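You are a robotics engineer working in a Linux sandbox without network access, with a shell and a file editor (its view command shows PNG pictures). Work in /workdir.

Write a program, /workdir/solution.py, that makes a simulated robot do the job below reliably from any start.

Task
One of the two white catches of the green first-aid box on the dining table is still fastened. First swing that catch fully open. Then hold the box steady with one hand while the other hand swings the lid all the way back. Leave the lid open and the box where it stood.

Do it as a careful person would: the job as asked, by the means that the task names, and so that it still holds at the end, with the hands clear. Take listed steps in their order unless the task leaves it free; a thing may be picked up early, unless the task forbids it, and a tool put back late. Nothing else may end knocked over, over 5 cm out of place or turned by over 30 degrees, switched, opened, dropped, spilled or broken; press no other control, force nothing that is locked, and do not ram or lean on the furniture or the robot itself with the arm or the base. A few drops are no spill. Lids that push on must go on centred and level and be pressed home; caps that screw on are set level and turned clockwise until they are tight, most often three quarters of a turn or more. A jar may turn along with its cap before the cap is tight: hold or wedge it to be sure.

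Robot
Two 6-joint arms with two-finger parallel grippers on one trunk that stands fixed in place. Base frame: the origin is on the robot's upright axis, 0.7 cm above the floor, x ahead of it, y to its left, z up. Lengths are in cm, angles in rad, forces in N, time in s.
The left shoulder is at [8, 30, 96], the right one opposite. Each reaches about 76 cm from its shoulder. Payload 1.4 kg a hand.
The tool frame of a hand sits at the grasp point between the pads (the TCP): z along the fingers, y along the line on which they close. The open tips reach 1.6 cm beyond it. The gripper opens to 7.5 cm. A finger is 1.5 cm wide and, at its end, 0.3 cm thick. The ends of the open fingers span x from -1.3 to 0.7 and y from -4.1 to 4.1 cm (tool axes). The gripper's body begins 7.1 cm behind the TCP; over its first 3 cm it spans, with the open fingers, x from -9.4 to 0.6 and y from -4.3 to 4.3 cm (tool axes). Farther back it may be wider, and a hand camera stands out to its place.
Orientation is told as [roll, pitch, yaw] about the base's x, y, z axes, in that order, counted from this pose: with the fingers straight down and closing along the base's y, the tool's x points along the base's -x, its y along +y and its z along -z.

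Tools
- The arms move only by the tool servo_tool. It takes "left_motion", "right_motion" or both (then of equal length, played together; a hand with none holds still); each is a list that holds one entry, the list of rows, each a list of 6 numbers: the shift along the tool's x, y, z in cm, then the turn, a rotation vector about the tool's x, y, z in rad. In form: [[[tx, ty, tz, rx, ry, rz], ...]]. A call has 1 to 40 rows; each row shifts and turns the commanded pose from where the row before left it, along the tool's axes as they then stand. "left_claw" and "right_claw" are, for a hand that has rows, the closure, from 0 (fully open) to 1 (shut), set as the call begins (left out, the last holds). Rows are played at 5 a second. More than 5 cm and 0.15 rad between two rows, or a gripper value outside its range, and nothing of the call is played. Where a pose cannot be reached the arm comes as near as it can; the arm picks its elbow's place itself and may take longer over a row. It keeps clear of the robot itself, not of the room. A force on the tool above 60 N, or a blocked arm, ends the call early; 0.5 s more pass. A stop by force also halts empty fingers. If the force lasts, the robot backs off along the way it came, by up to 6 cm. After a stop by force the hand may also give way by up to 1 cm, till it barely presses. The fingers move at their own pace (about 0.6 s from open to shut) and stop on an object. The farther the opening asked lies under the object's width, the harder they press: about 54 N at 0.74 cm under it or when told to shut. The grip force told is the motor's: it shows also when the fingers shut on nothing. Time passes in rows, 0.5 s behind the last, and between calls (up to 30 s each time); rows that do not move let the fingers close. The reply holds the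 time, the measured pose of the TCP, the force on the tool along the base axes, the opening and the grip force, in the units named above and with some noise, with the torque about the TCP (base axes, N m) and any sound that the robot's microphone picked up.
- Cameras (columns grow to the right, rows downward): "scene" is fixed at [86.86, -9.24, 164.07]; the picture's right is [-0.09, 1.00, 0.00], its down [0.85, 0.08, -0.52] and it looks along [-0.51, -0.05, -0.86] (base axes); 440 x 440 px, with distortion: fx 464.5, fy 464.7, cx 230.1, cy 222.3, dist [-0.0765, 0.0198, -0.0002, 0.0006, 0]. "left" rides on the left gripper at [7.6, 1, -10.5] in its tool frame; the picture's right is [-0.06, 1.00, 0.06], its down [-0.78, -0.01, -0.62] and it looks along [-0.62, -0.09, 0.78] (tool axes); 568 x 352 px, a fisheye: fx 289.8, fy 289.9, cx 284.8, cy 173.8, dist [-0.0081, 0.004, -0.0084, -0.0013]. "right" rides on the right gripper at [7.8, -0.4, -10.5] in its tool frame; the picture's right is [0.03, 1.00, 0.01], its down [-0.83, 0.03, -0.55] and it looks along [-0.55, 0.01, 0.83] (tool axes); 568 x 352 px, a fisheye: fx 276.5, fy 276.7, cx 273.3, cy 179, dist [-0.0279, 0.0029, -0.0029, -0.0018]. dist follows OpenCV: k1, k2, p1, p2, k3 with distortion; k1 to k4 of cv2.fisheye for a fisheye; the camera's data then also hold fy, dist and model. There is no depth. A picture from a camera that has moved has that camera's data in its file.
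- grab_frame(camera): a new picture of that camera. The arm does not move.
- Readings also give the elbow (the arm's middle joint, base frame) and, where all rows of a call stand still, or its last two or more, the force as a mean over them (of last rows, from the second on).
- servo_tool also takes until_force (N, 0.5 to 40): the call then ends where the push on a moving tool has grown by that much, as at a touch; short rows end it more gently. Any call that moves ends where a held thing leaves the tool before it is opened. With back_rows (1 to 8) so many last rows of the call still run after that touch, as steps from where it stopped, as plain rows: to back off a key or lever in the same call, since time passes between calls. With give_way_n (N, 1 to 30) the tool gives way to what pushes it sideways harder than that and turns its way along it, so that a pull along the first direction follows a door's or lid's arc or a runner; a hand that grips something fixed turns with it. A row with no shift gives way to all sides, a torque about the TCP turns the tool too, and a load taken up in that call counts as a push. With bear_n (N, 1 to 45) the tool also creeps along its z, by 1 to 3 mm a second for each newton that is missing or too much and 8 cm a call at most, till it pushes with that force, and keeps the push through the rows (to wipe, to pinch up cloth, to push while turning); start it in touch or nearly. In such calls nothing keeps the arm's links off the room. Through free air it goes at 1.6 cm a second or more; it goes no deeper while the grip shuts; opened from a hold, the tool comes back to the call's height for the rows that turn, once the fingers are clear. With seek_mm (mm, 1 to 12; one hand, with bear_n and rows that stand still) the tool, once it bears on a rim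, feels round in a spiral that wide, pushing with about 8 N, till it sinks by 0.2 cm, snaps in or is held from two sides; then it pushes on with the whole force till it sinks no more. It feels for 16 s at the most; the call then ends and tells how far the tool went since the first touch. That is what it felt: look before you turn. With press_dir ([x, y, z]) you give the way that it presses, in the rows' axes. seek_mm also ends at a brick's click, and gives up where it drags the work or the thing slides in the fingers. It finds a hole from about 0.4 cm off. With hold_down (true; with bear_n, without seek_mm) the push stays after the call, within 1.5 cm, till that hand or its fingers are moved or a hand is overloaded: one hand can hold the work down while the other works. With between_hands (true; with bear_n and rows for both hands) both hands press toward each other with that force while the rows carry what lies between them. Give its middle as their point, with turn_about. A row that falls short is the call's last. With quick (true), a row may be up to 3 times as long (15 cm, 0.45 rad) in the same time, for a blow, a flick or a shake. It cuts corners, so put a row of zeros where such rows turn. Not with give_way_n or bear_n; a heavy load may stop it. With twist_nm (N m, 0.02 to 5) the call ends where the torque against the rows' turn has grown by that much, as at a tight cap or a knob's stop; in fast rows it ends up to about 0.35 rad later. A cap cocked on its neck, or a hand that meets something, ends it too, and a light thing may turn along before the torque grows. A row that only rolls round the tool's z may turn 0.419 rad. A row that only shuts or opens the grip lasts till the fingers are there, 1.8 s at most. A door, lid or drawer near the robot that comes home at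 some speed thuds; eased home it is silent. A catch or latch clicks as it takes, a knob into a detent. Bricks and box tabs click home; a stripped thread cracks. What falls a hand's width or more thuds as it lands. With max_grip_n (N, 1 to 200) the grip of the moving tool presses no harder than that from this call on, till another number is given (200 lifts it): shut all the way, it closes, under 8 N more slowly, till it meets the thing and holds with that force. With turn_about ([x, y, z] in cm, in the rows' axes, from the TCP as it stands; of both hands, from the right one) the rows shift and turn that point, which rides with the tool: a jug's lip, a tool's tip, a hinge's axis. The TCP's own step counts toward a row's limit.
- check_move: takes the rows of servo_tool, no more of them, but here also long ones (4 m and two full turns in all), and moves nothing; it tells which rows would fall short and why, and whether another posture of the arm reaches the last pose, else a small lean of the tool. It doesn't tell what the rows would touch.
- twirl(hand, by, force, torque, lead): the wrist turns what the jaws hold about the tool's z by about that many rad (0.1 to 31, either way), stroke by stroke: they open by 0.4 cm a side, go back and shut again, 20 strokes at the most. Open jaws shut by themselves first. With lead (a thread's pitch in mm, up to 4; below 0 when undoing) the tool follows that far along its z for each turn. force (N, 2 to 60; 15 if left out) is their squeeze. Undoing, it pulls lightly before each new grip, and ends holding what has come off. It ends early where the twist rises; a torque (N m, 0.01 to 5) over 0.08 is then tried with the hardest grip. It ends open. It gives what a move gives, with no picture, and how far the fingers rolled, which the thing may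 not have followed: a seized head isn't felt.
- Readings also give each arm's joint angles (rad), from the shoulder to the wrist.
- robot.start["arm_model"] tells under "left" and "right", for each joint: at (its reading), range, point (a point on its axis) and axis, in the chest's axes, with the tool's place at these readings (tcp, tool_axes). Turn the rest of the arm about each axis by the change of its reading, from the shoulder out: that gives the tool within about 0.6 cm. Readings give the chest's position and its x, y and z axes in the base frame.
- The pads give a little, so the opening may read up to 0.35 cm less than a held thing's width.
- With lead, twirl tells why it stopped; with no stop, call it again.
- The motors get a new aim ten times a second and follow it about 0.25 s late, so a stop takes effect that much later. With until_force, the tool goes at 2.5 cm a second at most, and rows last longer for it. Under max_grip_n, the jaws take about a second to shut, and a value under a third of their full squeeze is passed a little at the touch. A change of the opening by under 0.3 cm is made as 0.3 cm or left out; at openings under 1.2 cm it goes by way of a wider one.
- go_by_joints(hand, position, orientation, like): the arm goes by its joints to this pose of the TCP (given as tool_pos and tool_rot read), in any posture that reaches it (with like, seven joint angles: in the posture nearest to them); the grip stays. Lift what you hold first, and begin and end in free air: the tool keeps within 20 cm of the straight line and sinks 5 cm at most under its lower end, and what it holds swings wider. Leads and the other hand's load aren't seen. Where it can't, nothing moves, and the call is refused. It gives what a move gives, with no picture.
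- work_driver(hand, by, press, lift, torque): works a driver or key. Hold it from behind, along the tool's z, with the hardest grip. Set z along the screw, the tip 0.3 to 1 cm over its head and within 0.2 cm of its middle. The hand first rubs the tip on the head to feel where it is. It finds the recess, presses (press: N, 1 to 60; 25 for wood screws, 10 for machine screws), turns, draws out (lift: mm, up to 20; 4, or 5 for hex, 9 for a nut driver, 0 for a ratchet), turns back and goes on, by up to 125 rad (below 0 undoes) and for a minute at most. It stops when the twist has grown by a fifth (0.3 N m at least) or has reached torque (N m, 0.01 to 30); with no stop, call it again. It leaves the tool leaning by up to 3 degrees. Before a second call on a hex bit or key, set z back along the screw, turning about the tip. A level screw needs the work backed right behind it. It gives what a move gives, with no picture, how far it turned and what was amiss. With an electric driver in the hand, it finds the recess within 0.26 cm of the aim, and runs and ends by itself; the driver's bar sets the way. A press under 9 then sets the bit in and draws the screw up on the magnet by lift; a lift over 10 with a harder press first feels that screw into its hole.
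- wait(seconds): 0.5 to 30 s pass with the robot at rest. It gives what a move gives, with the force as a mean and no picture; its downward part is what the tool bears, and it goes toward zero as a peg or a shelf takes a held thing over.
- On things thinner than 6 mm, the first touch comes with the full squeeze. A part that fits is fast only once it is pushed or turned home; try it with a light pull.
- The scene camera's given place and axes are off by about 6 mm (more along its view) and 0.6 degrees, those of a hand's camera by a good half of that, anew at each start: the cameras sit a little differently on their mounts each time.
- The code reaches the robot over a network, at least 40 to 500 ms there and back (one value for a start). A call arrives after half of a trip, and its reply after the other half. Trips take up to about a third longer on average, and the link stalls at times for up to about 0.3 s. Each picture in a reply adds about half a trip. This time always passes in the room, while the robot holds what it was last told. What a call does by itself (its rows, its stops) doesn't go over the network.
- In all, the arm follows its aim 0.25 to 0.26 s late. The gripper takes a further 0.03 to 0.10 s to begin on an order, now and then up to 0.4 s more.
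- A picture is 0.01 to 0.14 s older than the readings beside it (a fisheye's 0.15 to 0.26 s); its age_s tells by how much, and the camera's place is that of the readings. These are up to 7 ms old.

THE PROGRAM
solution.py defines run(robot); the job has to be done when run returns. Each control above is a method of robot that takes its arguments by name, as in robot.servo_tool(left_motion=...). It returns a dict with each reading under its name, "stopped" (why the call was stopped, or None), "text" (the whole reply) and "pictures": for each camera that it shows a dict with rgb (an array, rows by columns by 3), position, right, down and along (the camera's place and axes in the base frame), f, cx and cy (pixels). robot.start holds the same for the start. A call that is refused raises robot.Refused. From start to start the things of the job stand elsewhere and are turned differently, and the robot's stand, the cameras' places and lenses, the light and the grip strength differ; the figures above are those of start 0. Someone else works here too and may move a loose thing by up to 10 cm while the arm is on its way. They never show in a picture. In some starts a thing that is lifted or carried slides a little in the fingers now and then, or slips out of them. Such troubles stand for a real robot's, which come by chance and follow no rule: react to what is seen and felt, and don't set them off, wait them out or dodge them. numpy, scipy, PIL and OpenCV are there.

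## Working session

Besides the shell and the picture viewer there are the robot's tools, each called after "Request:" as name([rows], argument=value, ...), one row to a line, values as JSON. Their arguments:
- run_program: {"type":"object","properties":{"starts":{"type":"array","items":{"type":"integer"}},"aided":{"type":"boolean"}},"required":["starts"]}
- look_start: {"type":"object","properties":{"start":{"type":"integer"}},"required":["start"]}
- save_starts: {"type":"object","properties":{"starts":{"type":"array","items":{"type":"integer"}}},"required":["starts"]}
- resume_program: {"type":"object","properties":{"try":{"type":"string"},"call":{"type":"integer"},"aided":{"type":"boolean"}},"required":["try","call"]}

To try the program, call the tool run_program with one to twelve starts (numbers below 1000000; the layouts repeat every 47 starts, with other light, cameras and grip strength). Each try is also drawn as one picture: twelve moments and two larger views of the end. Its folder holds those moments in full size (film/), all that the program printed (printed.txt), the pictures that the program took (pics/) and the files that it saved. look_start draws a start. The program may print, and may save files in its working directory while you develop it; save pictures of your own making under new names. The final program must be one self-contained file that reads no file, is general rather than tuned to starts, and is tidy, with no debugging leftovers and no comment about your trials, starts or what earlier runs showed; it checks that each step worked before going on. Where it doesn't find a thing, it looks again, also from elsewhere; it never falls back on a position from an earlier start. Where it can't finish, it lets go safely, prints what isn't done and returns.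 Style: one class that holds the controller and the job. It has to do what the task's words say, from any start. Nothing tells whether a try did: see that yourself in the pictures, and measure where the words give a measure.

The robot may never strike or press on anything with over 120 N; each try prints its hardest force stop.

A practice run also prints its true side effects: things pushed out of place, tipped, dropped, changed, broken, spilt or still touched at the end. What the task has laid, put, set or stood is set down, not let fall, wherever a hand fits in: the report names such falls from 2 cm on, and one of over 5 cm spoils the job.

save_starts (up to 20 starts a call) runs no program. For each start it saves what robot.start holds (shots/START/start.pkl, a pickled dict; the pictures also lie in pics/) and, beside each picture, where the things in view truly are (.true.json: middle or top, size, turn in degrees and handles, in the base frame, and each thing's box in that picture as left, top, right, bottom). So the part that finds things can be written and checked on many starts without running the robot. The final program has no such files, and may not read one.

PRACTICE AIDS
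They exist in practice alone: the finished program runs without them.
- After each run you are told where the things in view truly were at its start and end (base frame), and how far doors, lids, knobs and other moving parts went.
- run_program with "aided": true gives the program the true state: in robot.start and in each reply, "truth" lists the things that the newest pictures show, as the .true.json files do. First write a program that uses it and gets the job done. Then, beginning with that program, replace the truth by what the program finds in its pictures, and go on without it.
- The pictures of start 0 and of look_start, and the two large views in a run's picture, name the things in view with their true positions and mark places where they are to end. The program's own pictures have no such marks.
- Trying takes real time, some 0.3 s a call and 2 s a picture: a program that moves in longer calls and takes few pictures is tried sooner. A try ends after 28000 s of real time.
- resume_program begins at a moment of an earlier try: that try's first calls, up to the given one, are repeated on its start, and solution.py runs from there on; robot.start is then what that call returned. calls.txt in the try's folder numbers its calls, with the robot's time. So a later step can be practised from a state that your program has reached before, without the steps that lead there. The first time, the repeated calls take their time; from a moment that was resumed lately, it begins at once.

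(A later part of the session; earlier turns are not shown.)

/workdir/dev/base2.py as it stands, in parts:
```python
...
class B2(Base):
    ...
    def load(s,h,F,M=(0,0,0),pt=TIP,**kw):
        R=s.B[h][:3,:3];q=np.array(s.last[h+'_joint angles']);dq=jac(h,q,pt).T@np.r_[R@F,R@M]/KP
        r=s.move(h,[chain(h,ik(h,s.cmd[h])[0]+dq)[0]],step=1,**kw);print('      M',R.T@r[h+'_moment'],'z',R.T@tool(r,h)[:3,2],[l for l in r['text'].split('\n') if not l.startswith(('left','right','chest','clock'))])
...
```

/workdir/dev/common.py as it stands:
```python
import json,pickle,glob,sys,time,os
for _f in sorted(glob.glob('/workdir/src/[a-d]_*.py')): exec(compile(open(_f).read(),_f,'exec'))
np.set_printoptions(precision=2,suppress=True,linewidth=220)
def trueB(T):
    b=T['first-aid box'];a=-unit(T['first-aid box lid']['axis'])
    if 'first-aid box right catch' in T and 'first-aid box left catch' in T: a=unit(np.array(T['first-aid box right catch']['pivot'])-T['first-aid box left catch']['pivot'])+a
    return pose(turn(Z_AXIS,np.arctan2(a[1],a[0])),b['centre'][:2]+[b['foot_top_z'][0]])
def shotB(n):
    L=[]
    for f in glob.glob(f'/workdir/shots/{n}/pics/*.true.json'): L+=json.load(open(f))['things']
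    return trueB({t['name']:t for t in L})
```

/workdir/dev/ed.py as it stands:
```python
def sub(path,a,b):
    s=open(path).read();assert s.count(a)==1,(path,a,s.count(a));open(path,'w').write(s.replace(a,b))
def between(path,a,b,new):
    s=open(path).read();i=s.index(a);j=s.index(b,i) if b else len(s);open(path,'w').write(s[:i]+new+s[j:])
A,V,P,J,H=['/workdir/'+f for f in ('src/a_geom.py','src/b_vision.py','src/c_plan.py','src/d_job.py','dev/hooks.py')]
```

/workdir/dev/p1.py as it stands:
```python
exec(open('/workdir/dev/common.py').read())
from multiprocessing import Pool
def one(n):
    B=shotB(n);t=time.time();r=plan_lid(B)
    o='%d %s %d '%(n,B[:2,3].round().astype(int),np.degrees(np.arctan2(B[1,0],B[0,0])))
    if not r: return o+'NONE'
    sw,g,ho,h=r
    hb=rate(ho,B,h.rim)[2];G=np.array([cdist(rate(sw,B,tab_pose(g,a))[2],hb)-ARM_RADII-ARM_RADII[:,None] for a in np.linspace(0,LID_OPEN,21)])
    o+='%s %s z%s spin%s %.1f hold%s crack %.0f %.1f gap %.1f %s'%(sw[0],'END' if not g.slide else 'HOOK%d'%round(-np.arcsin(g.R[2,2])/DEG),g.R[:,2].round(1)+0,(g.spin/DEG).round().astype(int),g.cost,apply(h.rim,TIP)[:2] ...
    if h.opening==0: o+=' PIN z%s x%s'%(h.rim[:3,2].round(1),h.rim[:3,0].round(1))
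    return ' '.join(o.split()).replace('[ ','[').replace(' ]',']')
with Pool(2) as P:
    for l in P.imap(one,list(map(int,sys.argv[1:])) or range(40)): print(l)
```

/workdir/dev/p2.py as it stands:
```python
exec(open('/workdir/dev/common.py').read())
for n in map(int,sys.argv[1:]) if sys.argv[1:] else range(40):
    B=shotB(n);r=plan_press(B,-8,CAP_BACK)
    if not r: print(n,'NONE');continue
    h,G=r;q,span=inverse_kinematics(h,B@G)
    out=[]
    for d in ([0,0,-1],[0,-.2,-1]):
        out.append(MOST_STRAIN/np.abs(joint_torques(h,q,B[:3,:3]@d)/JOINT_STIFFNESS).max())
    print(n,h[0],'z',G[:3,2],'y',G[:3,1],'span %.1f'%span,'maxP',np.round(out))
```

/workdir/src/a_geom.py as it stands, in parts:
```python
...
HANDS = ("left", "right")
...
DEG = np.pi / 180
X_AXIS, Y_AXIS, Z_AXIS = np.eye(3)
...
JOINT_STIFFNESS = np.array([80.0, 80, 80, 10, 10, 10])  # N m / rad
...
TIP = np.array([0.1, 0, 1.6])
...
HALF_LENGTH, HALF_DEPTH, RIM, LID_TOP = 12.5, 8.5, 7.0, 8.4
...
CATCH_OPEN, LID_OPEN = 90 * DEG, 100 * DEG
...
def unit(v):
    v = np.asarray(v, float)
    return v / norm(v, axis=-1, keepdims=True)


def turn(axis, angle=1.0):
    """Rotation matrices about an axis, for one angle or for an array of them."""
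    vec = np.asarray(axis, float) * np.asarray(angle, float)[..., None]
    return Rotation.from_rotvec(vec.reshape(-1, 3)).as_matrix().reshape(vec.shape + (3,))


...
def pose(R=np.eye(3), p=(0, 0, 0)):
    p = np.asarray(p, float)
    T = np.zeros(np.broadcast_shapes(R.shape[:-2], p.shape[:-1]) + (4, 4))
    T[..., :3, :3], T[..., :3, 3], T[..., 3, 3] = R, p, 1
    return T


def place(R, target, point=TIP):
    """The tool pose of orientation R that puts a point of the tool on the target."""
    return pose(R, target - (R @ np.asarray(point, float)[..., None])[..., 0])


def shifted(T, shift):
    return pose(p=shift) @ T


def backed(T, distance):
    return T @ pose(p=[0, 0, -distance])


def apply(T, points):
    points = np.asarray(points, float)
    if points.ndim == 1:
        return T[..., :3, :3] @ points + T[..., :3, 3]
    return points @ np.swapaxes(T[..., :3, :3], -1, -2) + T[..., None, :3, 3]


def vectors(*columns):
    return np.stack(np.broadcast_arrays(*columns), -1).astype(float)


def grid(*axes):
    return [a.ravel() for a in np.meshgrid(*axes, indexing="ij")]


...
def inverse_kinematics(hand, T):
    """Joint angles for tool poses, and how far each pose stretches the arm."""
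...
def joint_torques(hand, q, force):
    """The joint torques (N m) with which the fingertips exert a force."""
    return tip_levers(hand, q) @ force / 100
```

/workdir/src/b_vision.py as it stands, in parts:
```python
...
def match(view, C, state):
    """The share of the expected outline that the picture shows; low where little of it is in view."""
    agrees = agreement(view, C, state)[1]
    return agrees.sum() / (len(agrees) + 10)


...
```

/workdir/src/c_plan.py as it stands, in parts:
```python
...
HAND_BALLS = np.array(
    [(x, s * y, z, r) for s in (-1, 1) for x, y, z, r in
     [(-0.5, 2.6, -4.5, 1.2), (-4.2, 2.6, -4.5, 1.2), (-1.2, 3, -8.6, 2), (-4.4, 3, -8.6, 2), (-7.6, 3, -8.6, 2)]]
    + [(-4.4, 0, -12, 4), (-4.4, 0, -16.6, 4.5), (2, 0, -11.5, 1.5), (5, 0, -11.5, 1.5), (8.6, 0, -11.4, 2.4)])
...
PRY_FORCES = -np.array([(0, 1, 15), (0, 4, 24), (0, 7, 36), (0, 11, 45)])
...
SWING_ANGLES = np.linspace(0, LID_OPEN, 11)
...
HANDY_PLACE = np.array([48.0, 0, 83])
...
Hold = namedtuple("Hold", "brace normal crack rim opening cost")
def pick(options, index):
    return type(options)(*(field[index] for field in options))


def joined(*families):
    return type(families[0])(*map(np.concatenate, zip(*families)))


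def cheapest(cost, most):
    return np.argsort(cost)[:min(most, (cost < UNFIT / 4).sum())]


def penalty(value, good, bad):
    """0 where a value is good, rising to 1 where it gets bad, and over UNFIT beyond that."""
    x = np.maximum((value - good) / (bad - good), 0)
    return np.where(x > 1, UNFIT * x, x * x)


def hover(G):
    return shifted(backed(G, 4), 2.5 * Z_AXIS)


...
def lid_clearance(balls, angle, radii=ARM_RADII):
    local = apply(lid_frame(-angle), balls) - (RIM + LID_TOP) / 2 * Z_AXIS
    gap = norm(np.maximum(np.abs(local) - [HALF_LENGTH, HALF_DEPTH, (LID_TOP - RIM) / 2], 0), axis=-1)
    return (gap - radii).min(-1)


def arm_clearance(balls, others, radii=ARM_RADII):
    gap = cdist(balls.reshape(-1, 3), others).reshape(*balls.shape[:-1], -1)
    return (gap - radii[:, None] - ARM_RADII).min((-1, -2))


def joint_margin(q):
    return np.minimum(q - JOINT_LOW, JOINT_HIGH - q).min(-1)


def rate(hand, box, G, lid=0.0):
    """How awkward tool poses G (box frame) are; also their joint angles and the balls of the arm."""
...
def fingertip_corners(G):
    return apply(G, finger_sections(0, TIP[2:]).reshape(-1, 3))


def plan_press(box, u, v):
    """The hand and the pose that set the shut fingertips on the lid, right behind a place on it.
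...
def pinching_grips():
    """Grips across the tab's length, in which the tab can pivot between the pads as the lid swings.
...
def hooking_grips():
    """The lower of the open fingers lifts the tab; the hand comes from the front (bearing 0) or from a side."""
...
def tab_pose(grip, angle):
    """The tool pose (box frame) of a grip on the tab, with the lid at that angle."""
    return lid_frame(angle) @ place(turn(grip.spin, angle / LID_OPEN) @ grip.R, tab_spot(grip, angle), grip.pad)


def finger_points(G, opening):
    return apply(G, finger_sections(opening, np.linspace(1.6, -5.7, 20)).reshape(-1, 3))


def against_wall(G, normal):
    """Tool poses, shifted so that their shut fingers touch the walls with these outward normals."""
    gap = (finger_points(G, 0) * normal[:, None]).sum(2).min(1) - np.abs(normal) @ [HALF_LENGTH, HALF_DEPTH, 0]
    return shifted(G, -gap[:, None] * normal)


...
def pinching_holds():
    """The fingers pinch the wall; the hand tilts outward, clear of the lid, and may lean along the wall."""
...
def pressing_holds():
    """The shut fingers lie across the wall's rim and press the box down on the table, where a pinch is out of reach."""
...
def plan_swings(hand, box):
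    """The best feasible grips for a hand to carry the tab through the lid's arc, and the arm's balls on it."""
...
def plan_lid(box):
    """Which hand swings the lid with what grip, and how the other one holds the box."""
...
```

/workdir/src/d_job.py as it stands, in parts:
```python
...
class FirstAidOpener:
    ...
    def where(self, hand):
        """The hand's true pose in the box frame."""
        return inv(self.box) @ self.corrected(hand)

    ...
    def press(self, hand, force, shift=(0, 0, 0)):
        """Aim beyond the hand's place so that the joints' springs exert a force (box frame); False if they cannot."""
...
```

```bash
cd /workdir && ls runs | tr '\n' ' '; cat > dev/q1.py <<'E'
import re,glob,os
import numpy as np
pat=re.compile(r'^\s+(\d+)\s+[\d.]+ ([lr]) \[([^\]]*)\].*F \[([^\]]*)\] w ([\d.]+) (-?\d+)N ang \[([-\d.]+),')
for f in sorted(glob.glob('runs/*/log.txt')):
    prev=None;out=[];plan=''
    for l in open(f):
        if l.startswith('PLAN pry'): 
            v=[np.array(x.split(),float) for x in re.findall(r'\[([^\]]*)\]',l)]
            if len(v)>=3: newplan='lean %d tilt %d skew %d xz %.1f'%(np.degrees(np.arcsin(abs(v[2][2])/np.sqrt(1-v[1][2]**2))),np.degrees(np.arcsin(abs(v[1][2]))),np.degrees(np.arcsin(v[1][0])),v[2][2])
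            else: newplan=' '.join(l.split())[9:]
        m=pat.match(l)
        if not m: continue
        cur=(np.array(m[3].split(),float),np.array(m[4].split(),float),float(m[5]),float(m[7]))
        if prev and prev[2]<0.1 and 0.3<cur[2]<3 and prev[3]<3 and prev[1][2]>8:
            if newplan!=plan: out.append(newplan+':');plan=newplan
            out.append('%dN v%.1f dv%+.1f %s|'%(prev[1][2],prev[0][1],cur[0][1]-prev[0][1],'POP' if cur[3]>10 else '-'))
        prev=cur
    if out: print(f.split('/')[1].replace('_start','_'),' '.join(out))
E
python3 dev/q1.py
```

```text
003_start0 004_start0 005_start0 006_start0 007_start0 008_start0 009_start0 010_start0 011_start0 012_start0 013_start0 014_start0 015_start0 016_start0 016_start39 017_start15 017_start18 017_start28 017_start39 017_start8 017_start9 018_start0 019_start0 020_start0 020_start15 020_start18 020_start23 020_start8 021_start18 022_start13 022_start15 022_start18 022_start28 023_start18 024_start18 025_start0 026_start13 026_start19 026_start26 026_start35 026_start6 027_start13 027_start6 028_start6 029_start16 029_start19 029_start26 029_start28 029_start29 029_start6 030_start18 030_start19 030_start28 030_start6 030_start9 031_start10 031_start12 031_start17 031_start18 031_start24 031_start26 031_start6 020_0 lean 15 tilt 16 skew 0 xz -0.2: 13N v-7.4 dv-1.0 POP|
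020_15 lean 25 tilt 16 skew -5 xz -0.4: 13N v-7.4 dv-0.8 POP|
020_18 lean 44 tilt 19 skew 5 xz -0.7: 13N v-7.5 dv+0.3 -| 20N v-7.0 dv+0.6 -| 20N v-7.0 dv+0.6 -| 20N v-7.0 dv+0.4 -| 19N v-7.2 dv+0.3 -| 19N v-7.2 dv+0.4 -|
020_23 lean 20 tilt 18 skew 0 xz -0.3: 14N v-7.2 dv-0.9 POP|
020_8 lean 34 tilt 21 skew 5 xz 0.5: 13N v-7.3 dv-1.0 POP|
022_13 lean 40 tilt 16 skew -11 xz -0.6: 14N v-7.4 dv-0.9 POP|
022_15 lean 25 tilt 16 skew -5 xz -0.4: 15N v-7.5 dv-0.8 POP|
022_18 lean 45 tilt 21 skew 0 xz -0.7: 14N v-7.4 dv-0.1 -| 23N v-7.5 dv-2.3 -| lean 45 tilt 21 skew 5 xz -0.7: 12N v-7.5 dv-0.1 -| 21N v-7.3 dv-1.7 -| 22N v-7.3 dv-1.5 -| 22N v-7.2 dv-1.8 -|
022_28 lean 20 tilt 18 skew 0 xz -0.3: 16N v-7.5 dv-0.8 POP|
026_13 lean 40 tilt 16 skew -11 xz -0.6: 15N v-7.5 dv-0.9 POP|
026_19 lean 34 tilt 16 skew 0 xz -0.6: 15N v-7.6 dv-0.8 POP|
026_26 lean 40 tilt 21 skew 10 xz -0.6: 14N v-7.3 dv-0.8 POP|
026_35 lean 40 tilt 16 skew 0 xz -0.6: 15N v-7.6 dv-0.8 POP|
026_6 lean 15 tilt 16 skew 0 xz -0.2: 14N v-7.5 dv-0.8 POP|
029_16 lean 34 tilt 16 skew 0 xz -0.6: 14N v-7.5 dv-0.9 POP|
029_19 lean 34 tilt 16 skew 0 xz -0.6: 15N v-7.6 dv-0.9 POP|
029_26 lean 40 tilt 21 skew 10 xz -0.6: 14N v-7.6 dv-0.4 POP|
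029_28 lean 20 tilt 18 skew 0 xz -0.3: 14N v-7.5 dv-0.8 POP|
029_29 lean 15 tilt 16 skew 0 xz -0.2: 14N v-7.5 dv-0.8 POP|
029_6 lean 15 tilt 16 skew 0 xz -0.2: 14N v-7.5 dv-0.7 POP|
030_18 lean 45 tilt 21 skew 0 xz -0.7: 14N v-7.4 dv+0.0 -| 21N v-7.3 dv-1.4 -| 22N v-7.2 dv-1.6 -| 22N v-7.6 dv-2.7 -|
030_19 lean 34 tilt 16 skew 0 xz -0.6: 15N v-7.5 dv-0.9 POP|
030_28 lean 20 tilt 18 skew 0 xz -0.3: 14N v-7.5 dv-0.8 POP|
030_6 lean 15 tilt 16 skew 0 xz -0.2: 15N v-7.5 dv-0.8 POP|
030_9 lean 15 tilt 16 skew 0 xz -0.2: 15N v-7.5 dv-0.8 POP|
031_10 lean 20 tilt 16 skew 0 xz -0.3: 15N v-7.5 dv-0.9 POP|
031_12 lean 30 tilt 16 skew 0 xz -0.5: 14N v-7.5 dv-0.8 POP|
031_17 lean 45 tilt 13 skew -11 xz -0.7: 15N v-8.2 dv+1.0 -| 20N v-8.6 dv+1.0 -| 15N v-8.2 dv+1.0 -| 19N v-8.8 dv-1.7 POP|
031_18 lean 45 tilt 21 skew 0 xz -0.7: 15N v-7.6 dv+0.1 -| 22N v-7.4 dv-0.1 -| 15N v-7.3 dv+0.1 -| 20N v-7.4 dv-1.0 -| 13N v-7.4 dv+0.2 -| 21N v-7.3 dv-1.3 -| lean 44 tilt 19 skew 0 xz -0.7: 14N v-7.2 dv+0.2 -| 21N v-7.2 dv-1.3 -| lean 45 tilt 16 skew -11 xz -0.7: 15N v-7.7 dv-0.9 -| 18N v-7.7 dv-3.8 POP|
031_24 lean 19 tilt 13 skew -5 xz -0.3: 15N v-7.6 dv-1.0 POP|
031_26 lean 40 tilt 21 skew 10 xz -0.6: 15N v-7.6 dv-0.5 POP|
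031_6 lean 15 tilt 16 skew 0 xz -0.2: 14N v-7.5 dv-0.8 POP|
```

```bash
cd /workdir && cat > dev/q2.py <<'E'
exec(open('/workdir/dev/common.py').read())
for r in sys.argv[1:]:
    L=pickle.load(open(f'runs/{r}/log.pkl','rb'));out=[]
    for e in L:
        if 'C' in e and 'mount' in e:
            G=e['C']@inv(e['mount']);t=apply(G,TIP)
            if abs(t[0]+8)<1.5 and abs(t[1]+7.4)<0.4 and t[2]<9.6 and e['state'][0]<0.1:
                c=apply(G,HAND_BALLS[-1,:3]);out.append('%d:%s %.1f'%(e['n'],c[:2].round(),c[2]-2.4-fingertip_corners(G)[:,2].min()))
    print(r,*out[:12])
E
python3 dev/q2.py 031_start17 031_start18 030_start18 031_start26 026_start13 026_start35 029_start26 029_start19
```

```text
031_start17 18:[  7. -10.] 1.1 44:[  7. -10.] 1.2 88:[  7. -10.] 1.2 91:[  7. -10.] 1.1 120:[  7. -10.] 1.1
031_start18 34:[ 7. -6.] 0.6 42:[ 7. -6.] 0.8 66:[ 7. -6.] 0.6 72:[ 7. -6.] 0.7 78:[ 7. -6.] 0.6 115:[ 7. -6.] 0.6 127:[ 7. -6.] 0.6 130:[ 7. -6.] 0.7 173:[ 7. -6.] 0.4 222:[ 7. -6.] 0.4 230:[ 7. -6.] 0.5 238:[ 7. -6.] 0.5
030_start18 15:[ 7. -6.] 0.6 19:[ 7. -6.] 0.8 25:[ 7. -6.] 0.6 58:[ 7. -6.] 0.6 66:[ 7. -6.] 0.6 101:[ 7. -6.] 0.5 140:[ 7. -6.] 0.2 143:[ 7. -6.] 0.3
031_start26 20:[ 6. -3.] 2.3 25:[ 6. -3.] 2.2
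026_start13 13:[ 6. -9.] 2.4 15:[ 6. -9.] 2.4
026_start35 12:[ 6. -6.] 2.4
029_start26 10:[ 6. -3.] 2.2
029_start19 14:[ 6. -6.] 3.6
```

```bash
cd /workdir && dev/L 031_start18 92 112 | grep -v PLAN | cut -c1-170; grep -n "draw_nearer" runs/029_start28/log.txt
```

```text
 92 125.2 r [17.04 38.16 19.68] dq [-7 -13 13 -1 -4 -5] F [4 -1 1] w 7.49 0N ang [0.0] box [-0.2 -0.5 0.] 1 0
draw_nearer
 93 133.5 r [1.24 1.68 15.26] dq [3 12 0 -10 4 2] F [-6 -3 -1] w 7.49 0N ang [0.0] box [-0.2 -0.5 0.] 1 0
 TRK 14 True 0.96 [-0.23 -0.45] 1.0 lid 0.0
 LOC 15 r 0.94 180 [1.01 1.61 15.05] jump [-0.51 -0.5 -0.21] err [-0.6 0.5 -0.9] [-1.5 -3.2 -2.4] 
 96 135.4 r [0.96 1.54 14.83] dq [2 5 4 -8 1 2] F [-6 -3 -2] w 0.0 44N ang [0.0] box [-0.2 -0.5 0.] 1 0
 97 137.4 r [-0.71 0.18 9.73] dq [3 17 -5 -5 0 5] F [-3 -1 1] w 0.0 44N ang [0.0] box [-0.2 -0.5 0.] 1 0
 98 138.6 r [-0.64 0.27 9.] dq [3 13 7 -3 1 6] F [-3 -2 2] w 0.0 44N ang [0.0] box [-0.2 -0.5 0.] 1 0
 LOC 16 r 0.94 154 [-0.67 0.24 8.97] jump [-0.03 -0.03 -0.03] err [-0.6 0.6 -0.9] [-1.5 -3.2 -2.6] 
 100 140.4 r [-0.56 0.53 8.69] dq [1 31 21 33 9 -4] F [-1 -1 4] w 0.0 44N ang [0.0] box [-0.2 -0.5 0.] 1 0
 101 142.0 r [-0.54 0.56 8.62] dq [0 45 33 52 19 -9] F [1 0 7] w 0.0 44N ang [0.0] box [-0.2 -0.5 0.] 1 0
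 102 143.6 r [-0.25 0.46 8.54] dq [19 31 40 111 -6 -1] F [4 -1 4] w 0.0 43N ang [0.0] box [-0.2 -0.5 0.] 1 0
 103 145.2 r [0.18 0.42 8.54] dq [18 25 58 97 -11 2] F [7 2 6] w 0.0 43N ang [0.0] box [0.2 -0.5 0.] 1 0
 104 147.2 r [0.05 0.49 8.75] dq [2 1 4 -4 -1 -5] F [-5 -2 0] w 0.0 44N ang [0.0] box [0.2 -0.5 0.] 1 0
withdraw right
 105 149.8 r [2.02 1.59 14.27] dq [5 -23 8 -8 5 1] F [4 2 -1] w 0.0 43N ang [0.0] box [0.2 -0.5 0.] 1 0
 106 157.8 r [17.33 37.94 19.42] dq [-3 -17 18 -2 -5 -5] F [4 0 1] w 0.0 44N ang [0.0] box [0.2 -0.5 0.] 1 0
survey
 SURVEY [0.23 -0.46] 0.9 [0. 90. 0.1] ang [0.0] box [0.2 -0.5 0.] 1 0
survey
 SURVEY [0.24 -0.47] 0.9 [0. 90. 0.1] ang [0.0] box [0.2 -0.5 0.] 1 0
 109 166.3 r [-5.81 -6.32 14.47] dq [5 -3 23 -17 5 7] F [2 1 1] w 7.49 0N ang [0.0] box [0.2 -0.5 0.] 1 0
 TRK 19 True 0.95 [0.25 -0.46] 1.0 lid 0.0
 LOC 20 r 0.92 149 [-5.35 -6.33 14.81] jump [0.48 -0.01 0.34] err [-1.1 0.7 -0.6] [-1.9 -2.7 -1.6] 
pry_catch right
 112 168.4 r [-5.29 -6.29 14.4] dq [5 -4 13 -10 3 5] F [-4 -3 -2] w 0.0 45N ang [0.0] box [0.2 -0.5 0.] 1 0
93:draw_nearer
114:draw_nearer
135:draw_nearer
137:!! draw_nearer the box is out of reach
142:draw_nearer
144:!! draw_nearer the box is out of reach
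149:draw_nearer
151:!! draw_nearer the box is out of reach
156:draw_nearer
158:!! draw_nearer the box is out of reach
163:draw_nearer
165:!! draw_nearer the box is out of reach
```

```bash
cd /workdir && dev/L 031_start12 60 110 | grep -v "PLAN pry" | cut -c1-175 | head -70
```

```text
PLAN lid right slide 1.3 spot [0. -9.3 5.8] z [0.87 0. -0.5] x [-0. 1. -0.] spin [100. 0. 0.] tip [1.87 -9.3 9.05] hold [-10. 10.16 4.5] z [0.49 -0.59 -0.64] crack 100
 61 110.3 l [-11.69 12.54 10.05] dq [3 10 -2 -3 -10 0] F [1 1 2] w 7.5 0N lid[-0.0] box [0.1 0.1 0.] 0 0
 TRK 14 True 0.82 [0.04 0.04] -0.0 lid 0.1
 LOC 15 l 0.88 119 [-10.5 13.8 8.78] jump [1.24 1.4 -1.28] err [-0.3 1.8 -1.3] [0.9 0.9 5.9] [90. 90. 0.1]
 64 112.7 l [-10.57 13.71 8.76] dq [3 11 -2 0 -4 2] F [0 0 1] w 0.0 37N lid[-0.0] box [0.1 0.1 0.] 0 0
 65 114.8 l [-9.97 11.01 4.58] dq [-2 14 -9 -11 -3 7] F [-3 4 2] w 0.0 37N lid[-0.0] box [0.1 0.1 0.] 0 0
 LOC 16 l 0.90 133 [-10.13 11.07 4.47] jump [-0.16 0.06 -0.11] err [-0.5 1.7 -1.4] [0.7 0.5 5.9] [90. 90. 0.1]
 67 116.9 l [-9.94 9.8 4.33] dq [-1 12 -12 10 -1 -3] F [-2 3 2] w 0.0 38N lid[-0.0] box [0.1 0.1 0.] 0 0
 TRK 17 True 0.81 [0.04 0.04] -0.0 lid 0.1
 LOC 18 r 0.88 79 a -0.4 off [0.14 -0.16] jump [0.01 0.13 0.01] err [-0.9 1.2 -1.] [-0.2 -0.9 1.1] [90. 90. 0.1]
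carry_lid right 1.7802358370342162 0.061086523819801536
 70 125.1 r a 16.4 off [-0.47 0.25] dq [7 -27 0 5 -6 11] F [9 0 -1] w 7.5 0N lid[14.4] box [0. 0.1 0.] 0 0
 70 125.1 l [-10.08 9.39 4.18] dq [-3 4 -3 5 -1 -6] F [-3 3 1] w 0.0 37N lid[14.4] box [0. 0.1 0.] 0 0
 TRK 19 True 0.91 [0.05 0.17] -0.6 lid 14.6
 LOC 20 r 0.89 81 a 16.0 off [-0.38 0.04] jump [0. -0.12 -0.09] err [-0.8 1.1 -1.1] [-0. -1.2 1.2] [90. 90. 14.6]
 73 133.3 r a 36.8 off [-0.07 -0.11] dq [7 -28 13 -7 -8 13] F [9 1 0] w 7.5 0N lid[35.6] box [0.2 0.2 0.] 1 0
 73 133.3 l [-10.13 9.01 3.75] dq [-3 -6 1 -2 -4 -7] F [-2 4 1] w 0.0 37N lid[35.6] box [0.2 0.2 0.] 1 0
 TRK 21 True 0.90 [0.3 0.21] 0.1 lid 35.8
 LOC 22 r 0.88 73 a 37.0 off [-0.34 -0.18] jump [0.06 -0. 0.06] err [-0.7 1.1 -1.1] [-0.2 -1.1 1.2] [90. 90. 35.8]
 76 141.6 r a 59.0 off [-0.21 -0.5] dq [6 -16 3 3 -7 5] F [7 1 1] w 7.5 0N lid[58.0] box [0.4 0.1 0.] 1 0
 76 141.6 l [-10.31 8.88 3.52] dq [-4 -14 11 -18 -4 -9] F [-3 5 1] w 0.0 37N lid[58.0] box [0.4 0.1 0.] 1 0
 TRK 23 True 0.89 [0.4 0.12] 0.9 lid 58.3
 LOC 24 r 0.92 111 a 59.9 off [-0.32 -0.52] jump [0.02 0.08 0.12] err [-0.8 1.2 -0.9] [0. -1.2 1.1] [90. 90. 58.3]
 79 149.9 r a 81.2 off [0.01 -0.34] dq [4 -16 13 6 -5 5] F [6 2 1] w 7.5 0N lid[80.0] box [0.6 -0.1 0.] 2 0
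 79 149.9 l [-10.34 8.73 3.28] dq [-5 -24 20 -20 -6 -12] F [-3 4 2] w 0.0 37N lid[80.0] box [0.6 -0.1 0.] 2 0
 TRK 25 True 0.95 [0.55 -0.07] 1.9 lid 80.6
 LOC 26 r 0.93 162 a 82.1 off [0.01 -0.29] jump [0.07 0.09 0.02] err [-0.8 1.3 -0.9] [-0.1 -1.2 1.1] [90. 90. 80.6]
 82 157.9 r a 101.3 off [-0.16 0.32] dq [11 -22 18 -9 -13 12] F [7 2 1] w 7.5 0N lid[100.0] box [0.6 -0.3 0.] 3 0
 82 157.9 l [-10.43 8.68 3.14] dq [-6 -29 23 -15 -6 -14] F [-3 4 2] w 0.0 37N lid[100.0] box [0.6 -0.3 0.] 3 0
 TRK 27 True 0.95 [0.61 -0.32] 2.8 lid 100.0
 LOC 28 r 0.92 146 a 101.6 off [-0.1 0.29] jump [-0.08 -0.2 0.03] err [-0.7 1.1 -0.9] [-0.3 -0.9 1.6] [90. 90. 100.]
withdraw right
 85 163.4 r [-1.69 9.63 34.92] dq [-6 -17 -6 3 -10 0] F [0 1 -2] w 7.5 0N lid[100.0] box [0.6 -0.3 0.] 3 0
 86 171.5 r [-47.65 -3.21 18.79] dq [-3 7 -1 -1 1 -7] F [-1 0 0] w 7.5 0N lid[100.0] box [0.6 -0.3 0.] 3 0
put_back left
withdraw left
 87 174.2 l [-12.5 11.03 7.66] dq [3 -56 25 4 12 0] F [1 1 -2] w 0.0 37N lid[100.0] box [0.6 -0.3 0.] 3 0
 89 184.9 l [16.32 41.01 17.57] dq [-24 -1 -19 36 -8 -15] F [0 0 1] w 0.0 37N lid[94.9] box [3.5 -3.7 0.] 18 0
survey
 SURVEY [3.45 -3.6] 17.5 [90. 90. 95.2] lid[94.9] box [3.5 -3.7 0.] 18 0
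open_lid
draw_nearer
!! draw_nearer the box is out of reach
let_go
survey
 SURVEY [3.45 -3.6] 17.6 [90. 90. 95.2] lid[94.9] box [3.5 -3.7 0.] 18 0
open_lid
draw_nearer
!! draw_nearer the box is out of reach
let_go
survey
 SURVEY [3.45 -3.6] 17.6 [90. 90. 95.2] lid[94.9] box [3.5 -3.7 0.] 18 0
open_lid
draw_nearer
!! draw_nearer the box is out of reach
let_go
survey
 SURVEY [3.45 -3.6] 17.6 [90. 90. 95.2] lid[94.9] box [3.5 -3.7 0.] 18 0
open_lid
draw_nearer
!! draw_nearer the box is out of reach
let_go
survey
 SURVEY [3.45 -3.6] 17.6 [90. 90. 95.2] lid[94.9] box [3.5 -3.7 0.] 18 0
open_lid
draw_nearer
!! draw_nearer the box is out of reach
let_go
survey
 SURVEY [3.45 -3.6] 17.6 [90. 90. 95.2] lid[94.9] box [3.5 -3.7 0.] 18 0
```

```bash
cd /workdir && cat > dev/q3.py <<'E'
exec(open('/workdir/dev/common.py').read())
from multiprocessing import Pool
_b=backing_holds
def backing_holds():
    h=_b();return pick(h._replace(cost=h.cost+1e4),slice(0,2))
def plan_holds(hand, box):
    for holds in (pinching_holds(), pressing_holds()):
        holds = pick(holds, cheapest(holds.cost + rate(hand, box, holds.rim)[0], 1500))
        if not len(holds.cost): continue
        cost, _, balls = rate(hand, box, holds.rim)
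        swept = np.min([lid_clearance(balls, angle) for angle in SWING_ANGLES], axis=0)
        hover_cost, _, hover_balls = rate(hand, box, hover(holds.brace))
        cost += holds.cost + penalty(swept, 1.5, 0.2) + 0.3 * rate(hand, box, holds.brace)[0] + 0.3 * hover_cost
        for i in cheapest(cost, 80):
            yield pick(holds._replace(cost=cost), i), balls[i], hover_balls[i]
def one(a):
    n,d,yaw=a
    B=shotB(n);way=unit((HANDY_PLACE-B[:3,3])*[1,1,0]);B=shifted(B,d*way)@pose(turn(Z_AXIS,yaw*DEG))
    r=plan_lid(B)
    if not r: return '%s -'%(a,)
    sw,g,ho,h=r
    return '%s %s %s %.1f hold%s %s crack %.0f %.1f'%(a,sw[0],'HOOK' if g.slide else 'END',g.cost,apply(h.rim,TIP)[:2].round(),'pinch' if h.opening else 'PIN',h.crack/DEG,h.cost)
with Pool(2) as P:
    for l in P.imap(one,[(n,d,y) for n in (9,12) for d,y in [(0,0),(1,0),(2,0),(3,0),(4,0),(5,0),(6,0),(0,-8),(0,-16),(0,8),(0,16)]]): print(l)
E
python3 dev/q3.py
```

```text
(9, 0, 0) -
(9, 1, 0) -
(9, 2, 0) -
(9, 3, 0) -
(9, 4, 0) -
(9, 5, 0) -
(9, 6, 0) -
(9, 0, -8) r HOOK 1.2 hold[-12.   2.] PIN crack 42 11.1
(9, 0, -16) r HOOK 0.4 hold[-12.   0.] PIN crack 32 7.9
(9, 0, 8) -
(9, 0, 16) r HOOK 4.0 hold[12.  0.] PIN crack 32 11.5
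(12, 0, 0) -
(12, 1, 0) -
(12, 2, 0) -
(12, 3, 0) -
(12, 4, 0) -
(12, 5, 0) -
(12, 6, 0) r HOOK 0.5 hold[12.  2.] PIN crack 42 13.2
(12, 0, -8) r HOOK 1.3 hold[-12.   2.] PIN crack 42 10.2
(12, 0, -16) r HOOK 1.4 hold[-12.   0.] PIN crack 32 7.9
(12, 0, 8) -
(12, 0, 16) -
```

```bash
cd /workdir && cat > dev/q4.py <<'E'
exec(open('/workdir/dev/common.py').read())
def backing_holds():
    u, tilt, heading, roll = grid(np.arange(-10, 11, 2), np.arange(35, 71, 5) * DEG,
                                  np.arange(-60, 61, 10) * DEG, np.arange(0, 360, 30) * DEG)
    R = turn(Z_AXIS, heading) @ turn(X_AXIS, np.pi - tilt) @ turn(Z_AXIS, roll)
    normal = np.tile(Y_AXIS, (len(R), 1))
    brace = against_wall(place(R, vectors(u, HALF_DEPTH, RIM / 2)), normal)
    room = lid_clearance(finger_points(brace, 0), LID_OPEN, 0)
    return Hold(brace, normal, np.full(len(R), LID_OPEN), brace, 0 * u, 16 + np.abs(u) / 5 + 2*penalty(room, 1.5, 0.5))
for n in (9,12):
    B=shotB(n);t=time.time();r=plan_lid(B)
    if not r: print(n,None);continue
    sw,g,ho,h=r
    print(n,sw,g.cost,apply(h.brace,TIP),h.brace[:3,2],h.brace[:3,0],h.cost,lid_clearance(finger_points(h.brace, 0), LID_OPEN, 0),inverse_kinematics(ho,B@h.brace),time.time()-t)
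E
python3 dev/q4.py
```

```text
9 right 1.2102223860210775 [-10.    10.63   3.5 ] [ 0.45 -0.54 -0.71] [0.77 0.64 0.  ] 19.722464283139647 1.0024370831592875 (array([ 1.1 ,  1.06,  1.22,  0.39,  2.22, -0.71]), np.float64(45.62602184215103)) 0.9199402332305908
12 right 3.278626433676783 [-10.    10.63   3.5 ] [ 0.45 -0.54 -0.71] [0.77 0.64 0.  ] 19.675421406786434 1.0024370831592875 (array([ 0.94,  0.79,  1.73,  0.12,  2.2 , -0.76]), np.float64(38.04063362925962)) 0.7111284732818604
```

```bash
cd /workdir && cat > dev/q4.py <<'E'
exec(open('/workdir/dev/common.py').read())
def against_wall(G, normal):
    """Tool poses, shifted so that their shut fingers touch the walls with these outward normals."""
    points, half = finger_points(G, 0), np.array([HALF_LENGTH, HALF_DEPTH, LID_TOP])
    facing = ((np.abs(points) < half + 0.5) | (normal[:, None] != 0)).all(2)
    gap = np.where(facing, (points * normal[:, None]).sum(2), 99).min(1) - np.abs(normal) @ half
    return shifted(G, -gap[:, None] * normal)
def backing_holds():
    u, tilt, heading, roll = grid(np.arange(-10, 11, 2), np.arange(35, 71, 5) * DEG,
                                  np.arange(-60, 61, 10) * DEG, np.arange(0, 360, 30) * DEG)
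    R = turn(Z_AXIS, heading) @ turn(X_AXIS, np.pi - tilt) @ turn(Z_AXIS, roll)
    normal = np.tile(Y_AXIS, (len(R), 1))
    brace = against_wall(place(R, vectors(u, HALF_DEPTH, RIM / 2)), normal)
    room = lid_clearance(finger_points(brace, 0), LID_OPEN, 0)
    return Hold(brace, normal, np.full(len(R), LID_OPEN), brace, 0 * u, 16 + np.abs(u) / 5 + 2*penalty(room, 1.5, 0.5)+penalty(apply(brace,TIP)[:,1]-HALF_DEPTH,0.5,1.0))
for n in (9,12):
    B=shotB(n);t=time.time();r=plan_lid(B)
    if not r: print(n,None);continue
    sw,g,ho,h=r
    print(n,sw,g.cost,apply(h.brace,TIP),h.brace[:3,2],h.brace[:3,0],h.cost,lid_clearance(finger_points(h.brace, 0), LID_OPEN, 0),inverse_kinematics(ho,B@h.brace),time.time()-t)
    print(apply(h.brace,HAND_BALLS[:,:3])[:,2]-HAND_BALLS[:,3], finger_points(h.brace,0)[:,2].min())
    L=[]
    for f in glob.glob(f'/workdir/shots/{n}/pics/*.true.json'): L+=json.load(open(f))['things']
    print({t['name']:apply(inv(B),t['centre']).round() for t in L if 'centre' in t and 'first' not in t['name']})
E
python3 dev/q4.py
```

```text
9 None
12 None
```

```bash
cd /workdir && sed -i 's/2\*penalty(room, 1.5, 0.5)+penalty(apply(brace,TIP)\[:,1\]-HALF_DEPTH,0.5,1.0)/2*penalty(room, 1.5, RB)+penalty(apply(brace,TIP)[:,1]-HALF_DEPTH,0.5,1.2)/; s/RIM \/ 2/ZT/; s/^for n in (9,12):/for n,ZT,RB in itertools.product((9,12),(3.5,2.5),(0.3,)):/' dev/q4.py && python3 dev/q4.py
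```

```text
9 None
9 None
12 None
12 None
```

```bash
cd /workdir && python3 - <<'E'
s=open('dev/q4.py').read().split('for n,ZT')[0]
exec(s)
ZT,RB=3.0,0.3
h=backing_holds()
room = lid_clearance(finger_points(h.brace, 0), LID_OPEN, 0);off=apply(h.brace,TIP)[:,1]-HALF_DEPTH
for n in (9,12):
    B=shotB(n)
    c,q,balls=rate('left',B,h.brace)
    swept = np.min([lid_clearance(balls, angle) for angle in SWING_ANGLES], axis=0)
    ok=(c<250)&(off>-1)
    print(n,ok.sum(),(ok&(off<1)).sum(),(ok&(room>0.3)).sum(),(ok&(off<1)&(room>0.3)).sum(),(ok&(off<1)&(room>0.3)&(swept>0.2)).sum())
    grips,sb=plan_swings('right',B)
    idx=np.flatnonzero(ok&(off<1)&(room>0.3))
    rows=[(arm_clearance(sb[:,::2],balls[i]).min(1).max(),i) for i in idx]
    for g,i in sorted(rows)[::-1][:6]: print('  gap %.1f'%g,apply(h.brace[i],TIP),h.brace[i][:3,2],h.brace[i][:3,0],'room %.1f cost %.1f'%(room[i],c[i]))
E
```

```text
9 477 427 152 149 0
  gap 20.3 [10.    8.91  3.  ] [-0.35 -0.61 -0.71] [-0.87  0.5   0.  ] room 1.0 cost 2.4
  gap 19.3 [10.    8.84  3.  ] [-0.24 -0.66 -0.71] [-0.94  0.34  0.  ] room 1.0 cost 1.0
  gap 19.2 [10.    8.97  3.  ] [-0.32 -0.56 -0.77] [-0.87  0.5   0.  ] room 0.7 cost 3.0
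  gap 18.2 [10.    8.85  3.  ] [-0.22 -0.6  -0.77] [-0.94  0.34  0.  ] room 0.6 cost 1.2
  gap 18.2 [10.    8.78  3.  ] [-0.12 -0.7  -0.71] [-0.98  0.17  0.  ] room 0.9 cost 0.9
  gap 17.1 [10.   8.8  3. ] [-0.11 -0.63 -0.77] [-0.98  0.17  0.  ] room 0.6 cost 0.6
12 486 427 151 144 0
  gap 18.6 [10.    9.14  3.  ] [-0.45 -0.54 -0.71] [-0.77  0.64  0.  ] room 1.1 cost 3.2
  gap 18.3 [10.    8.91  3.  ] [-0.35 -0.61 -0.71] [-0.87  0.5   0.  ] room 1.0 cost 1.3
  gap 18.3 [10.    8.84  3.  ] [-0.24 -0.66 -0.71] [-0.94  0.34  0.  ] room 1.0 cost 0.9
  gap 17.5 [10.    9.32  3.  ] [-0.41 -0.49 -0.77] [-0.77  0.64  0.  ] room 1.0 cost 3.3
  gap 17.4 [10.    8.78  3.  ] [-0.12 -0.7  -0.71] [-0.98  0.17  0.  ] room 0.9 cost 0.9
  gap 17.2 [10.    8.97  3.  ] [-0.32 -0.56 -0.77] [-0.87  0.5   0.  ] room 0.7 cost 1.3
```

```bash
cd /workdir && cat > dev/q5.py <<'E'
exec(open('/workdir/dev/common.py').read())
def plan_swings(hand, box):
    grips = joined(pinching_grips(), hooking_grips())
    grips = pick(grips, cheapest(grips.cost + rate(hand, box, tab_pose(grips, 0))[0], 5000))
    G = np.stack([tab_pose(grips, angle) for angle in SWING_ANGLES], 1)
    cost, q, balls = rate(hand, box, G, SWING_ANGLES)
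    cost = (grips.cost + cost.max(1) + cost.mean(1) + penalty(np.abs(np.diff(q, axis=1)).max((1, 2)), 0.3, 0.7)
            + 0.3 * rate(hand, box, hover(G[:, 0]))[0] + 0.3 * rate(hand, box, backed(G[:, -1], 4), LID_OPEN)[0])
    keep = cheapest(cost, 400)
    return pick(grips._replace(cost=cost), keep), balls[keep]
for n in (9,12):
  B=shotB(n)
  for sw,ho in itertools.permutations(HANDS):
    grips,sb=plan_swings(sw,B)
    print(n,sw,len(sb))
    if not len(sb): continue
    for name,holds in (('pinch',pinching_holds()),('pin',pressing_holds())):
        cost,_,balls=rate(ho,B,holds.rim)
        swept = np.min([lid_clearance(balls, angle) for angle in SWING_ANGLES], axis=0)
        cost+=holds.cost+penalty(swept,1.5,0.2)+0.3*rate(ho,B,holds.brace)[0]
        idx=cheapest(cost,3000)[::3];rows=[]
        for i in idx:
            g=arm_clearance(sb[:,::5],balls[i]);j=g.min(1).argmax();rows.append((g[j].min(),i,j,g[j]))
        print(' ',name,len(idx),(holds.normal[idx,0]>0).sum())
        for g,i,j,gg in sorted(rows,key=lambda r:-r[0])[:3]: print('    gap',gg,apply(holds.rim[i],TIP),holds.rim[i][:3,2],holds.rim[i][:3,0],'crack %.0f cost %.1f'%(holds.crack[i]/DEG,cost[i]),'|',grips.R[j][:,2],grips.R[j][:,0],grips.spin[j]/DEG,'%.1f'%grips.cost[j])
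E
python3 dev/q5.py
```

```text
9 left 0
9 right 248
  pinch 0 0
  pin 0 0
12 left 0
12 right 26
  pinch 1 0
    gap [1.4  6.54 3.01] [-12.     2.     5.85] [ 0.61 -0.5  -0.61] [ 0.35  0.87 -0.35] crack 46 cost 10.8 | [ 0.87  0.   -0.5 ] [-0.  1. -0.] [80.  0.  0.] 3.2
  pin 2 0
    gap [2.13 8.47 4.03] [-11.5    0.     7.09] [ 0.54 -0.64 -0.54] [ 0.75  0.66 -0.04] crack 32 cost 8.1 | [ 0.87  0.   -0.5 ] [-0.  1. -0.] [80.  0.  0.] 3.2
    gap [1.41 7.2  3.48] [-11.5    2.     7.11] [ 0.61 -0.5  -0.61] [0.66 0.75 0.05] crack 38 cost 10.8 | [ 0.87  0.   -0.5 ] [-0.  1. -0.] [80.  0.  0.] 3.2
```

```bash
cd /workdir && python3 - <<'E'
s=open('dev/q4.py').read().split('for n,ZT')[0].replace('np.arange(-10, 11, 2)','[-11,-10,0,10,11]')
exec(s)
ZT,RB=3.5,0.3
h=backing_holds()
room = lid_clearance(finger_points(h.brace, 0), LID_OPEN, 0);off=apply(h.brace,TIP)[:,1]-HALF_DEPTH
for n in (9,12):
    B=shotB(n)
    L=[]
    for f in glob.glob(f'/workdir/shots/{n}/pics/*.true.json'): L+=json.load(open(f))['things']
    print({t['name']:apply(inv(B),t['centre']).round() for t in L if 'centre' in t and 'first' not in t['name']})
    c,q,balls=rate('left',B,h.brace)
    swept = np.min([lid_clearance(balls, angle) for angle in SWING_ANGLES], axis=0)
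    ok=(c<250)&(off>-1)
    grips,sb=plan_swings('right',B)
    for sgn in (-1,1):
      idx=np.flatnonzero(ok&(off<1.2)&(room>0.3)&(apply(h.brace,TIP)[:,0]*sgn>0))
      rows=[(swept[i],arm_clearance(sb[:,::2],balls[i]).min(1).max(),i) for i in idx]
      for s,g,i in sorted(rows)[::-1][:5]: print('  swept %.1f gap %.1f'%(s,g),apply(h.brace[i],TIP),h.brace[i][:3,2],h.brace[i][:3,0],'room %.1f cost %.1f'%(room[i],c[i]))
E
```

```text
{'bandage roll': array([-4.,  4.,  3.]), 'apple': array([38.,  8.,  5.]), 'gauze pack': array([ 6., -4.,  1.]), 'right charger bay spring contact': array([47., 65.,  9.]), 'fruit bowl': array([39., 13.,  4.]), 'lemon': array([43., 14.,  4.]), 'battery charger': array([49., 67.,  8.]), 'draughts piece': array([ 11., -21.,   2.])}
  swept -0.1 gap 11.1 [-11.     8.91   3.5 ] [ 0.   -0.64 -0.77] [ 0.87 -0.38  0.32] room 0.4 cost 2.4
  swept -0.1 gap 11.9 [-11.     8.89   3.5 ] [ 0.24 -0.66 -0.71] [-0.94 -0.34  0.  ] room 0.5 cost 2.0
  swept -0.1 gap 11.6 [-10.     8.89   3.5 ] [ 0.24 -0.66 -0.71] [-0.94 -0.34  0.  ] room 0.5 cost 1.8
  swept -0.1 gap 11.8 [-11.     8.89   3.5 ] [-0.24 -0.66 -0.71] [ 0.94 -0.34  0.  ] room 0.5 cost 0.5
  swept -0.1 gap 11.5 [-10.     8.89   3.5 ] [-0.24 -0.66 -0.71] [ 0.94 -0.34  0.  ] room 0.5 cost 0.5
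  swept -0.1 gap 12.4 [11.    8.91  3.5 ] [ 0.   -0.64 -0.77] [-0.87 -0.38  0.32] room 0.4 cost 0.9
  swept -0.1 gap 14.3 [11.    8.89  3.5 ] [ 0.24 -0.66 -0.71] [-0.94 -0.34  0.  ] room 0.5 cost 0.5
  swept -0.1 gap 14.2 [10.    8.89  3.5 ] [ 0.24 -0.66 -0.71] [-0.94 -0.34  0.  ] room 0.5 cost 0.5
  swept -0.2 gap 12.0 [10.    8.91  3.5 ] [ 0.   -0.64 -0.77] [-0.87 -0.38  0.32] room 0.4 cost 1.0
  swept -0.2 gap 15.7 [11.   8.8  3.5] [ 0.12 -0.7  -0.71] [-0.98 -0.17  0.  ] room 0.6 cost 0.5
{'bandage roll': array([-9.,  4.,  3.]), 'apple': array([31.,  4.,  4.]), 'fruit bowl': array([28.,  0.,  4.]), 'draughts piece': array([ -2., -26.,   2.]), 'lemon': array([29., -4.,  4.]), 'battery charger': array([50., 51.,  8.])}
  swept -0.1 gap 8.5 [-11.     8.89   3.5 ] [ 0.24 -0.66 -0.71] [-0.94 -0.34  0.  ] room 0.5 cost 1.1
  swept -0.1 gap 8.4 [-10.     8.89   3.5 ] [ 0.24 -0.66 -0.71] [-0.94 -0.34  0.  ] room 0.5 cost 1.0
  swept -0.1 gap 8.3 [-10.     8.89   3.5 ] [-0.24 -0.66 -0.71] [ 0.94 -0.34  0.  ] room 0.5 cost 0.9
  swept -0.1 gap 8.5 [-11.     8.89   3.5 ] [-0.24 -0.66 -0.71] [ 0.94 -0.34  0.  ] room 0.5 cost 0.7
  swept -0.2 gap 8.2 [-10.    8.8   3.5] [ 0.12 -0.7  -0.71] [-0.98 -0.17  0.  ] room 0.6 cost 0.5
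  swept -0.1 gap 11.8 [11.    8.91  3.5 ] [ 0.   -0.64 -0.77] [-0.87 -0.38  0.32] room 0.4 cost 0.9
  swept -0.1 gap 13.4 [11.    8.89  3.5 ] [ 0.24 -0.66 -0.71] [-0.94 -0.34  0.  ] room 0.5 cost 0.5
  swept -0.1 gap 12.9 [10.    8.89  3.5 ] [ 0.24 -0.66 -0.71] [-0.94 -0.34  0.  ] room 0.5 cost 0.5
  swept -0.2 gap 11.3 [10.    8.91  3.5 ] [ 0.   -0.64 -0.77] [-0.87 -0.38  0.32] room 0.4 cost 0.9
  swept -0.2 gap 14.8 [11.   8.8  3.5] [ 0.12 -0.7  -0.71] [-0.98 -0.17  0.  ] room 0.6 cost 0.5
```

```bash
cd /workdir && cp -r src src_bak031 && python3 - <<'E'
exec(open('dev/ed.py').read())
between(P,'def backing_holds():','def plan_swings(','''def backing_holds():
    """The shut fingers stay against the back wall, which the swing pushes on them, where no end is within reach."""
    u, z, tilt, heading, roll = grid(np.arange(-9, 10, 3), [4, 4.3, 4.6], np.arange(50, 59, 2) * DEG,
                                     np.arange(-30, 31, 10) * DEG, [-np.pi, 0])
    R = turn(Z_AXIS, heading) @ turn(X_AXIS, np.pi - tilt) @ turn(Z_AXIS, roll)
    normal = np.tile(Y_AXIS, (len(R), 1))
    brace = against_wall(place(R, vectors(u, HALF_DEPTH, z)), normal)
    cost = 16 + np.abs(u) / 3 + penalty(lid_clearance(finger_points(brace, 0), LID_OPEN, 0), 1.5, 0.5)
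    return Hold(brace, normal, np.full(len(R), LID_OPEN), brace, 0 * u, cost)


''')
between(P,'def plan_press(','def pinching_grips(','''def plan_press(box, u, v):
    """The hand and the pose that set the shut fingertips on the lid, right behind a place on it.

    The fingers part toward the box's front, and the front one stands a little higher than the other.
    The rest of the hand keeps well above the lid, since it sinks under the press.
    """
    tilt, skew, lean, flip = grid(np.arange(14, 25, 2) * DEG, np.arange(-24, 25, 4) * DEG,
                                  np.arange(-44, 45, 2) * DEG, [0, np.pi])
    R = turn(Z_AXIS, skew) @ turn(-X_AXIS, tilt) @ turn(Y_AXIS, np.pi + lean) @ turn(Z_AXIS, flip)
    corners = fingertip_corners(pose(R))
    lowest = corners[np.arange(len(R)), corners[..., 2].argmin(1)]
    G = pose(R, vectors(u - lowest[:, 0], v - corners[..., 1].min(1), LID_TOP - lowest[:, 2]))
    camera_height = apply(G, HAND_BALLS[-1, :3])[:, 2] - HAND_BALLS[-1, 3] - LID_TOP
    plans = []
    for hand in HANDS:
        cost, q, _ = rate(hand, box, G)
        torque = joint_torques(hand, q, box[:3, :3] @ PRY_FORCES[2])
        cost += (0.3 * rate(hand, box, hover(G))[0] + 6 * penalty(np.abs(torque[:, 3:]).max(1), 1.5, 7)
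                 + penalty(joint_margin(q + torque / JOINT_STIFFNESS), 0.25, 0.05)
                 + penalty(np.abs(tilt - 16 * DEG), 0, 9 * DEG) + 2 * penalty(np.abs(skew), 0, 25 * DEG)
                 + penalty(np.abs(lean), 0, 51 * DEG) + penalty(camera_height, 4, 2.2))
        plans += [(cost[i], hand, G[i]) for i in cheapest(cost, 1)]
    return min(plans, key=lambda plan: plan[0])[1:] if plans else None


''')
E
python3 dev/p1.py 9 12; python3 dev/p2.py 1 2 5 8 13 17 18 26 27 35 36 38
```

```text
9 [57 -12] 45 r HOOK38 z[0.8 0. -0.6] spin[100 0 0] 0.5 hold[0 9] crack 100 18.4 gap 10.4 [20 0 15] PIN z[0.1 -0.8 -0.6] x[-1. -0.2 -0.]
12 [59 1] 52 r HOOK30 z[0.9 0. -0.5] spin[100 0 0] 3.3 hold[0 9] crack 100 18.4 gap 10.5 [20 0 15] PIN z[0.1 -0.8 -0.6] x[-1. -0.2 -0.]
1 l z [-0.61 -0.11 -0.78] y [-0.14 -0.96  0.24] span 47.3 maxP [38. 29.]
2 l z [-0.61 -0.14 -0.78] y [-0.13 -0.95  0.28] span 48.0 maxP [34. 28.]
5 r z [-0.54 -0.29 -0.79] y [ 0.07 -0.95  0.31] span 47.1 maxP [25. 36.]
8 r z [ 0.54 -0.32 -0.78] y [ 0.07  0.94 -0.34] span 47.8 maxP [25. 36.]
13 l z [-0.67 -0.05 -0.74] y [-0.2  -0.95  0.24] span 49.5 maxP [29. 24.]
17 r z [-0.67 -0.05 -0.74] y [-0.2  -0.95  0.24] span 49.3 maxP [31. 25.]
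18 NONE
26 r z [-0.51 -0.41 -0.76] y [ 0.13 -0.9   0.41] span 49.0 maxP [24. 35.]
27 l z [ 0.61 -0.14 -0.78] y [-0.13  0.95 -0.28] span 47.5 maxP [33. 28.]
35 r z [-0.6  -0.18 -0.78] y [-0.07 -0.96  0.28] span 47.6 maxP [26. 27.]
36 l z [-0.64  0.03 -0.76] y [-0.33 -0.91  0.24] span 47.9 maxP [42. 32.]
38 r z [-0.57 -0.34 -0.75] y [ 0.06 -0.92  0.37] span 48.9 maxP [22. 29.]
```

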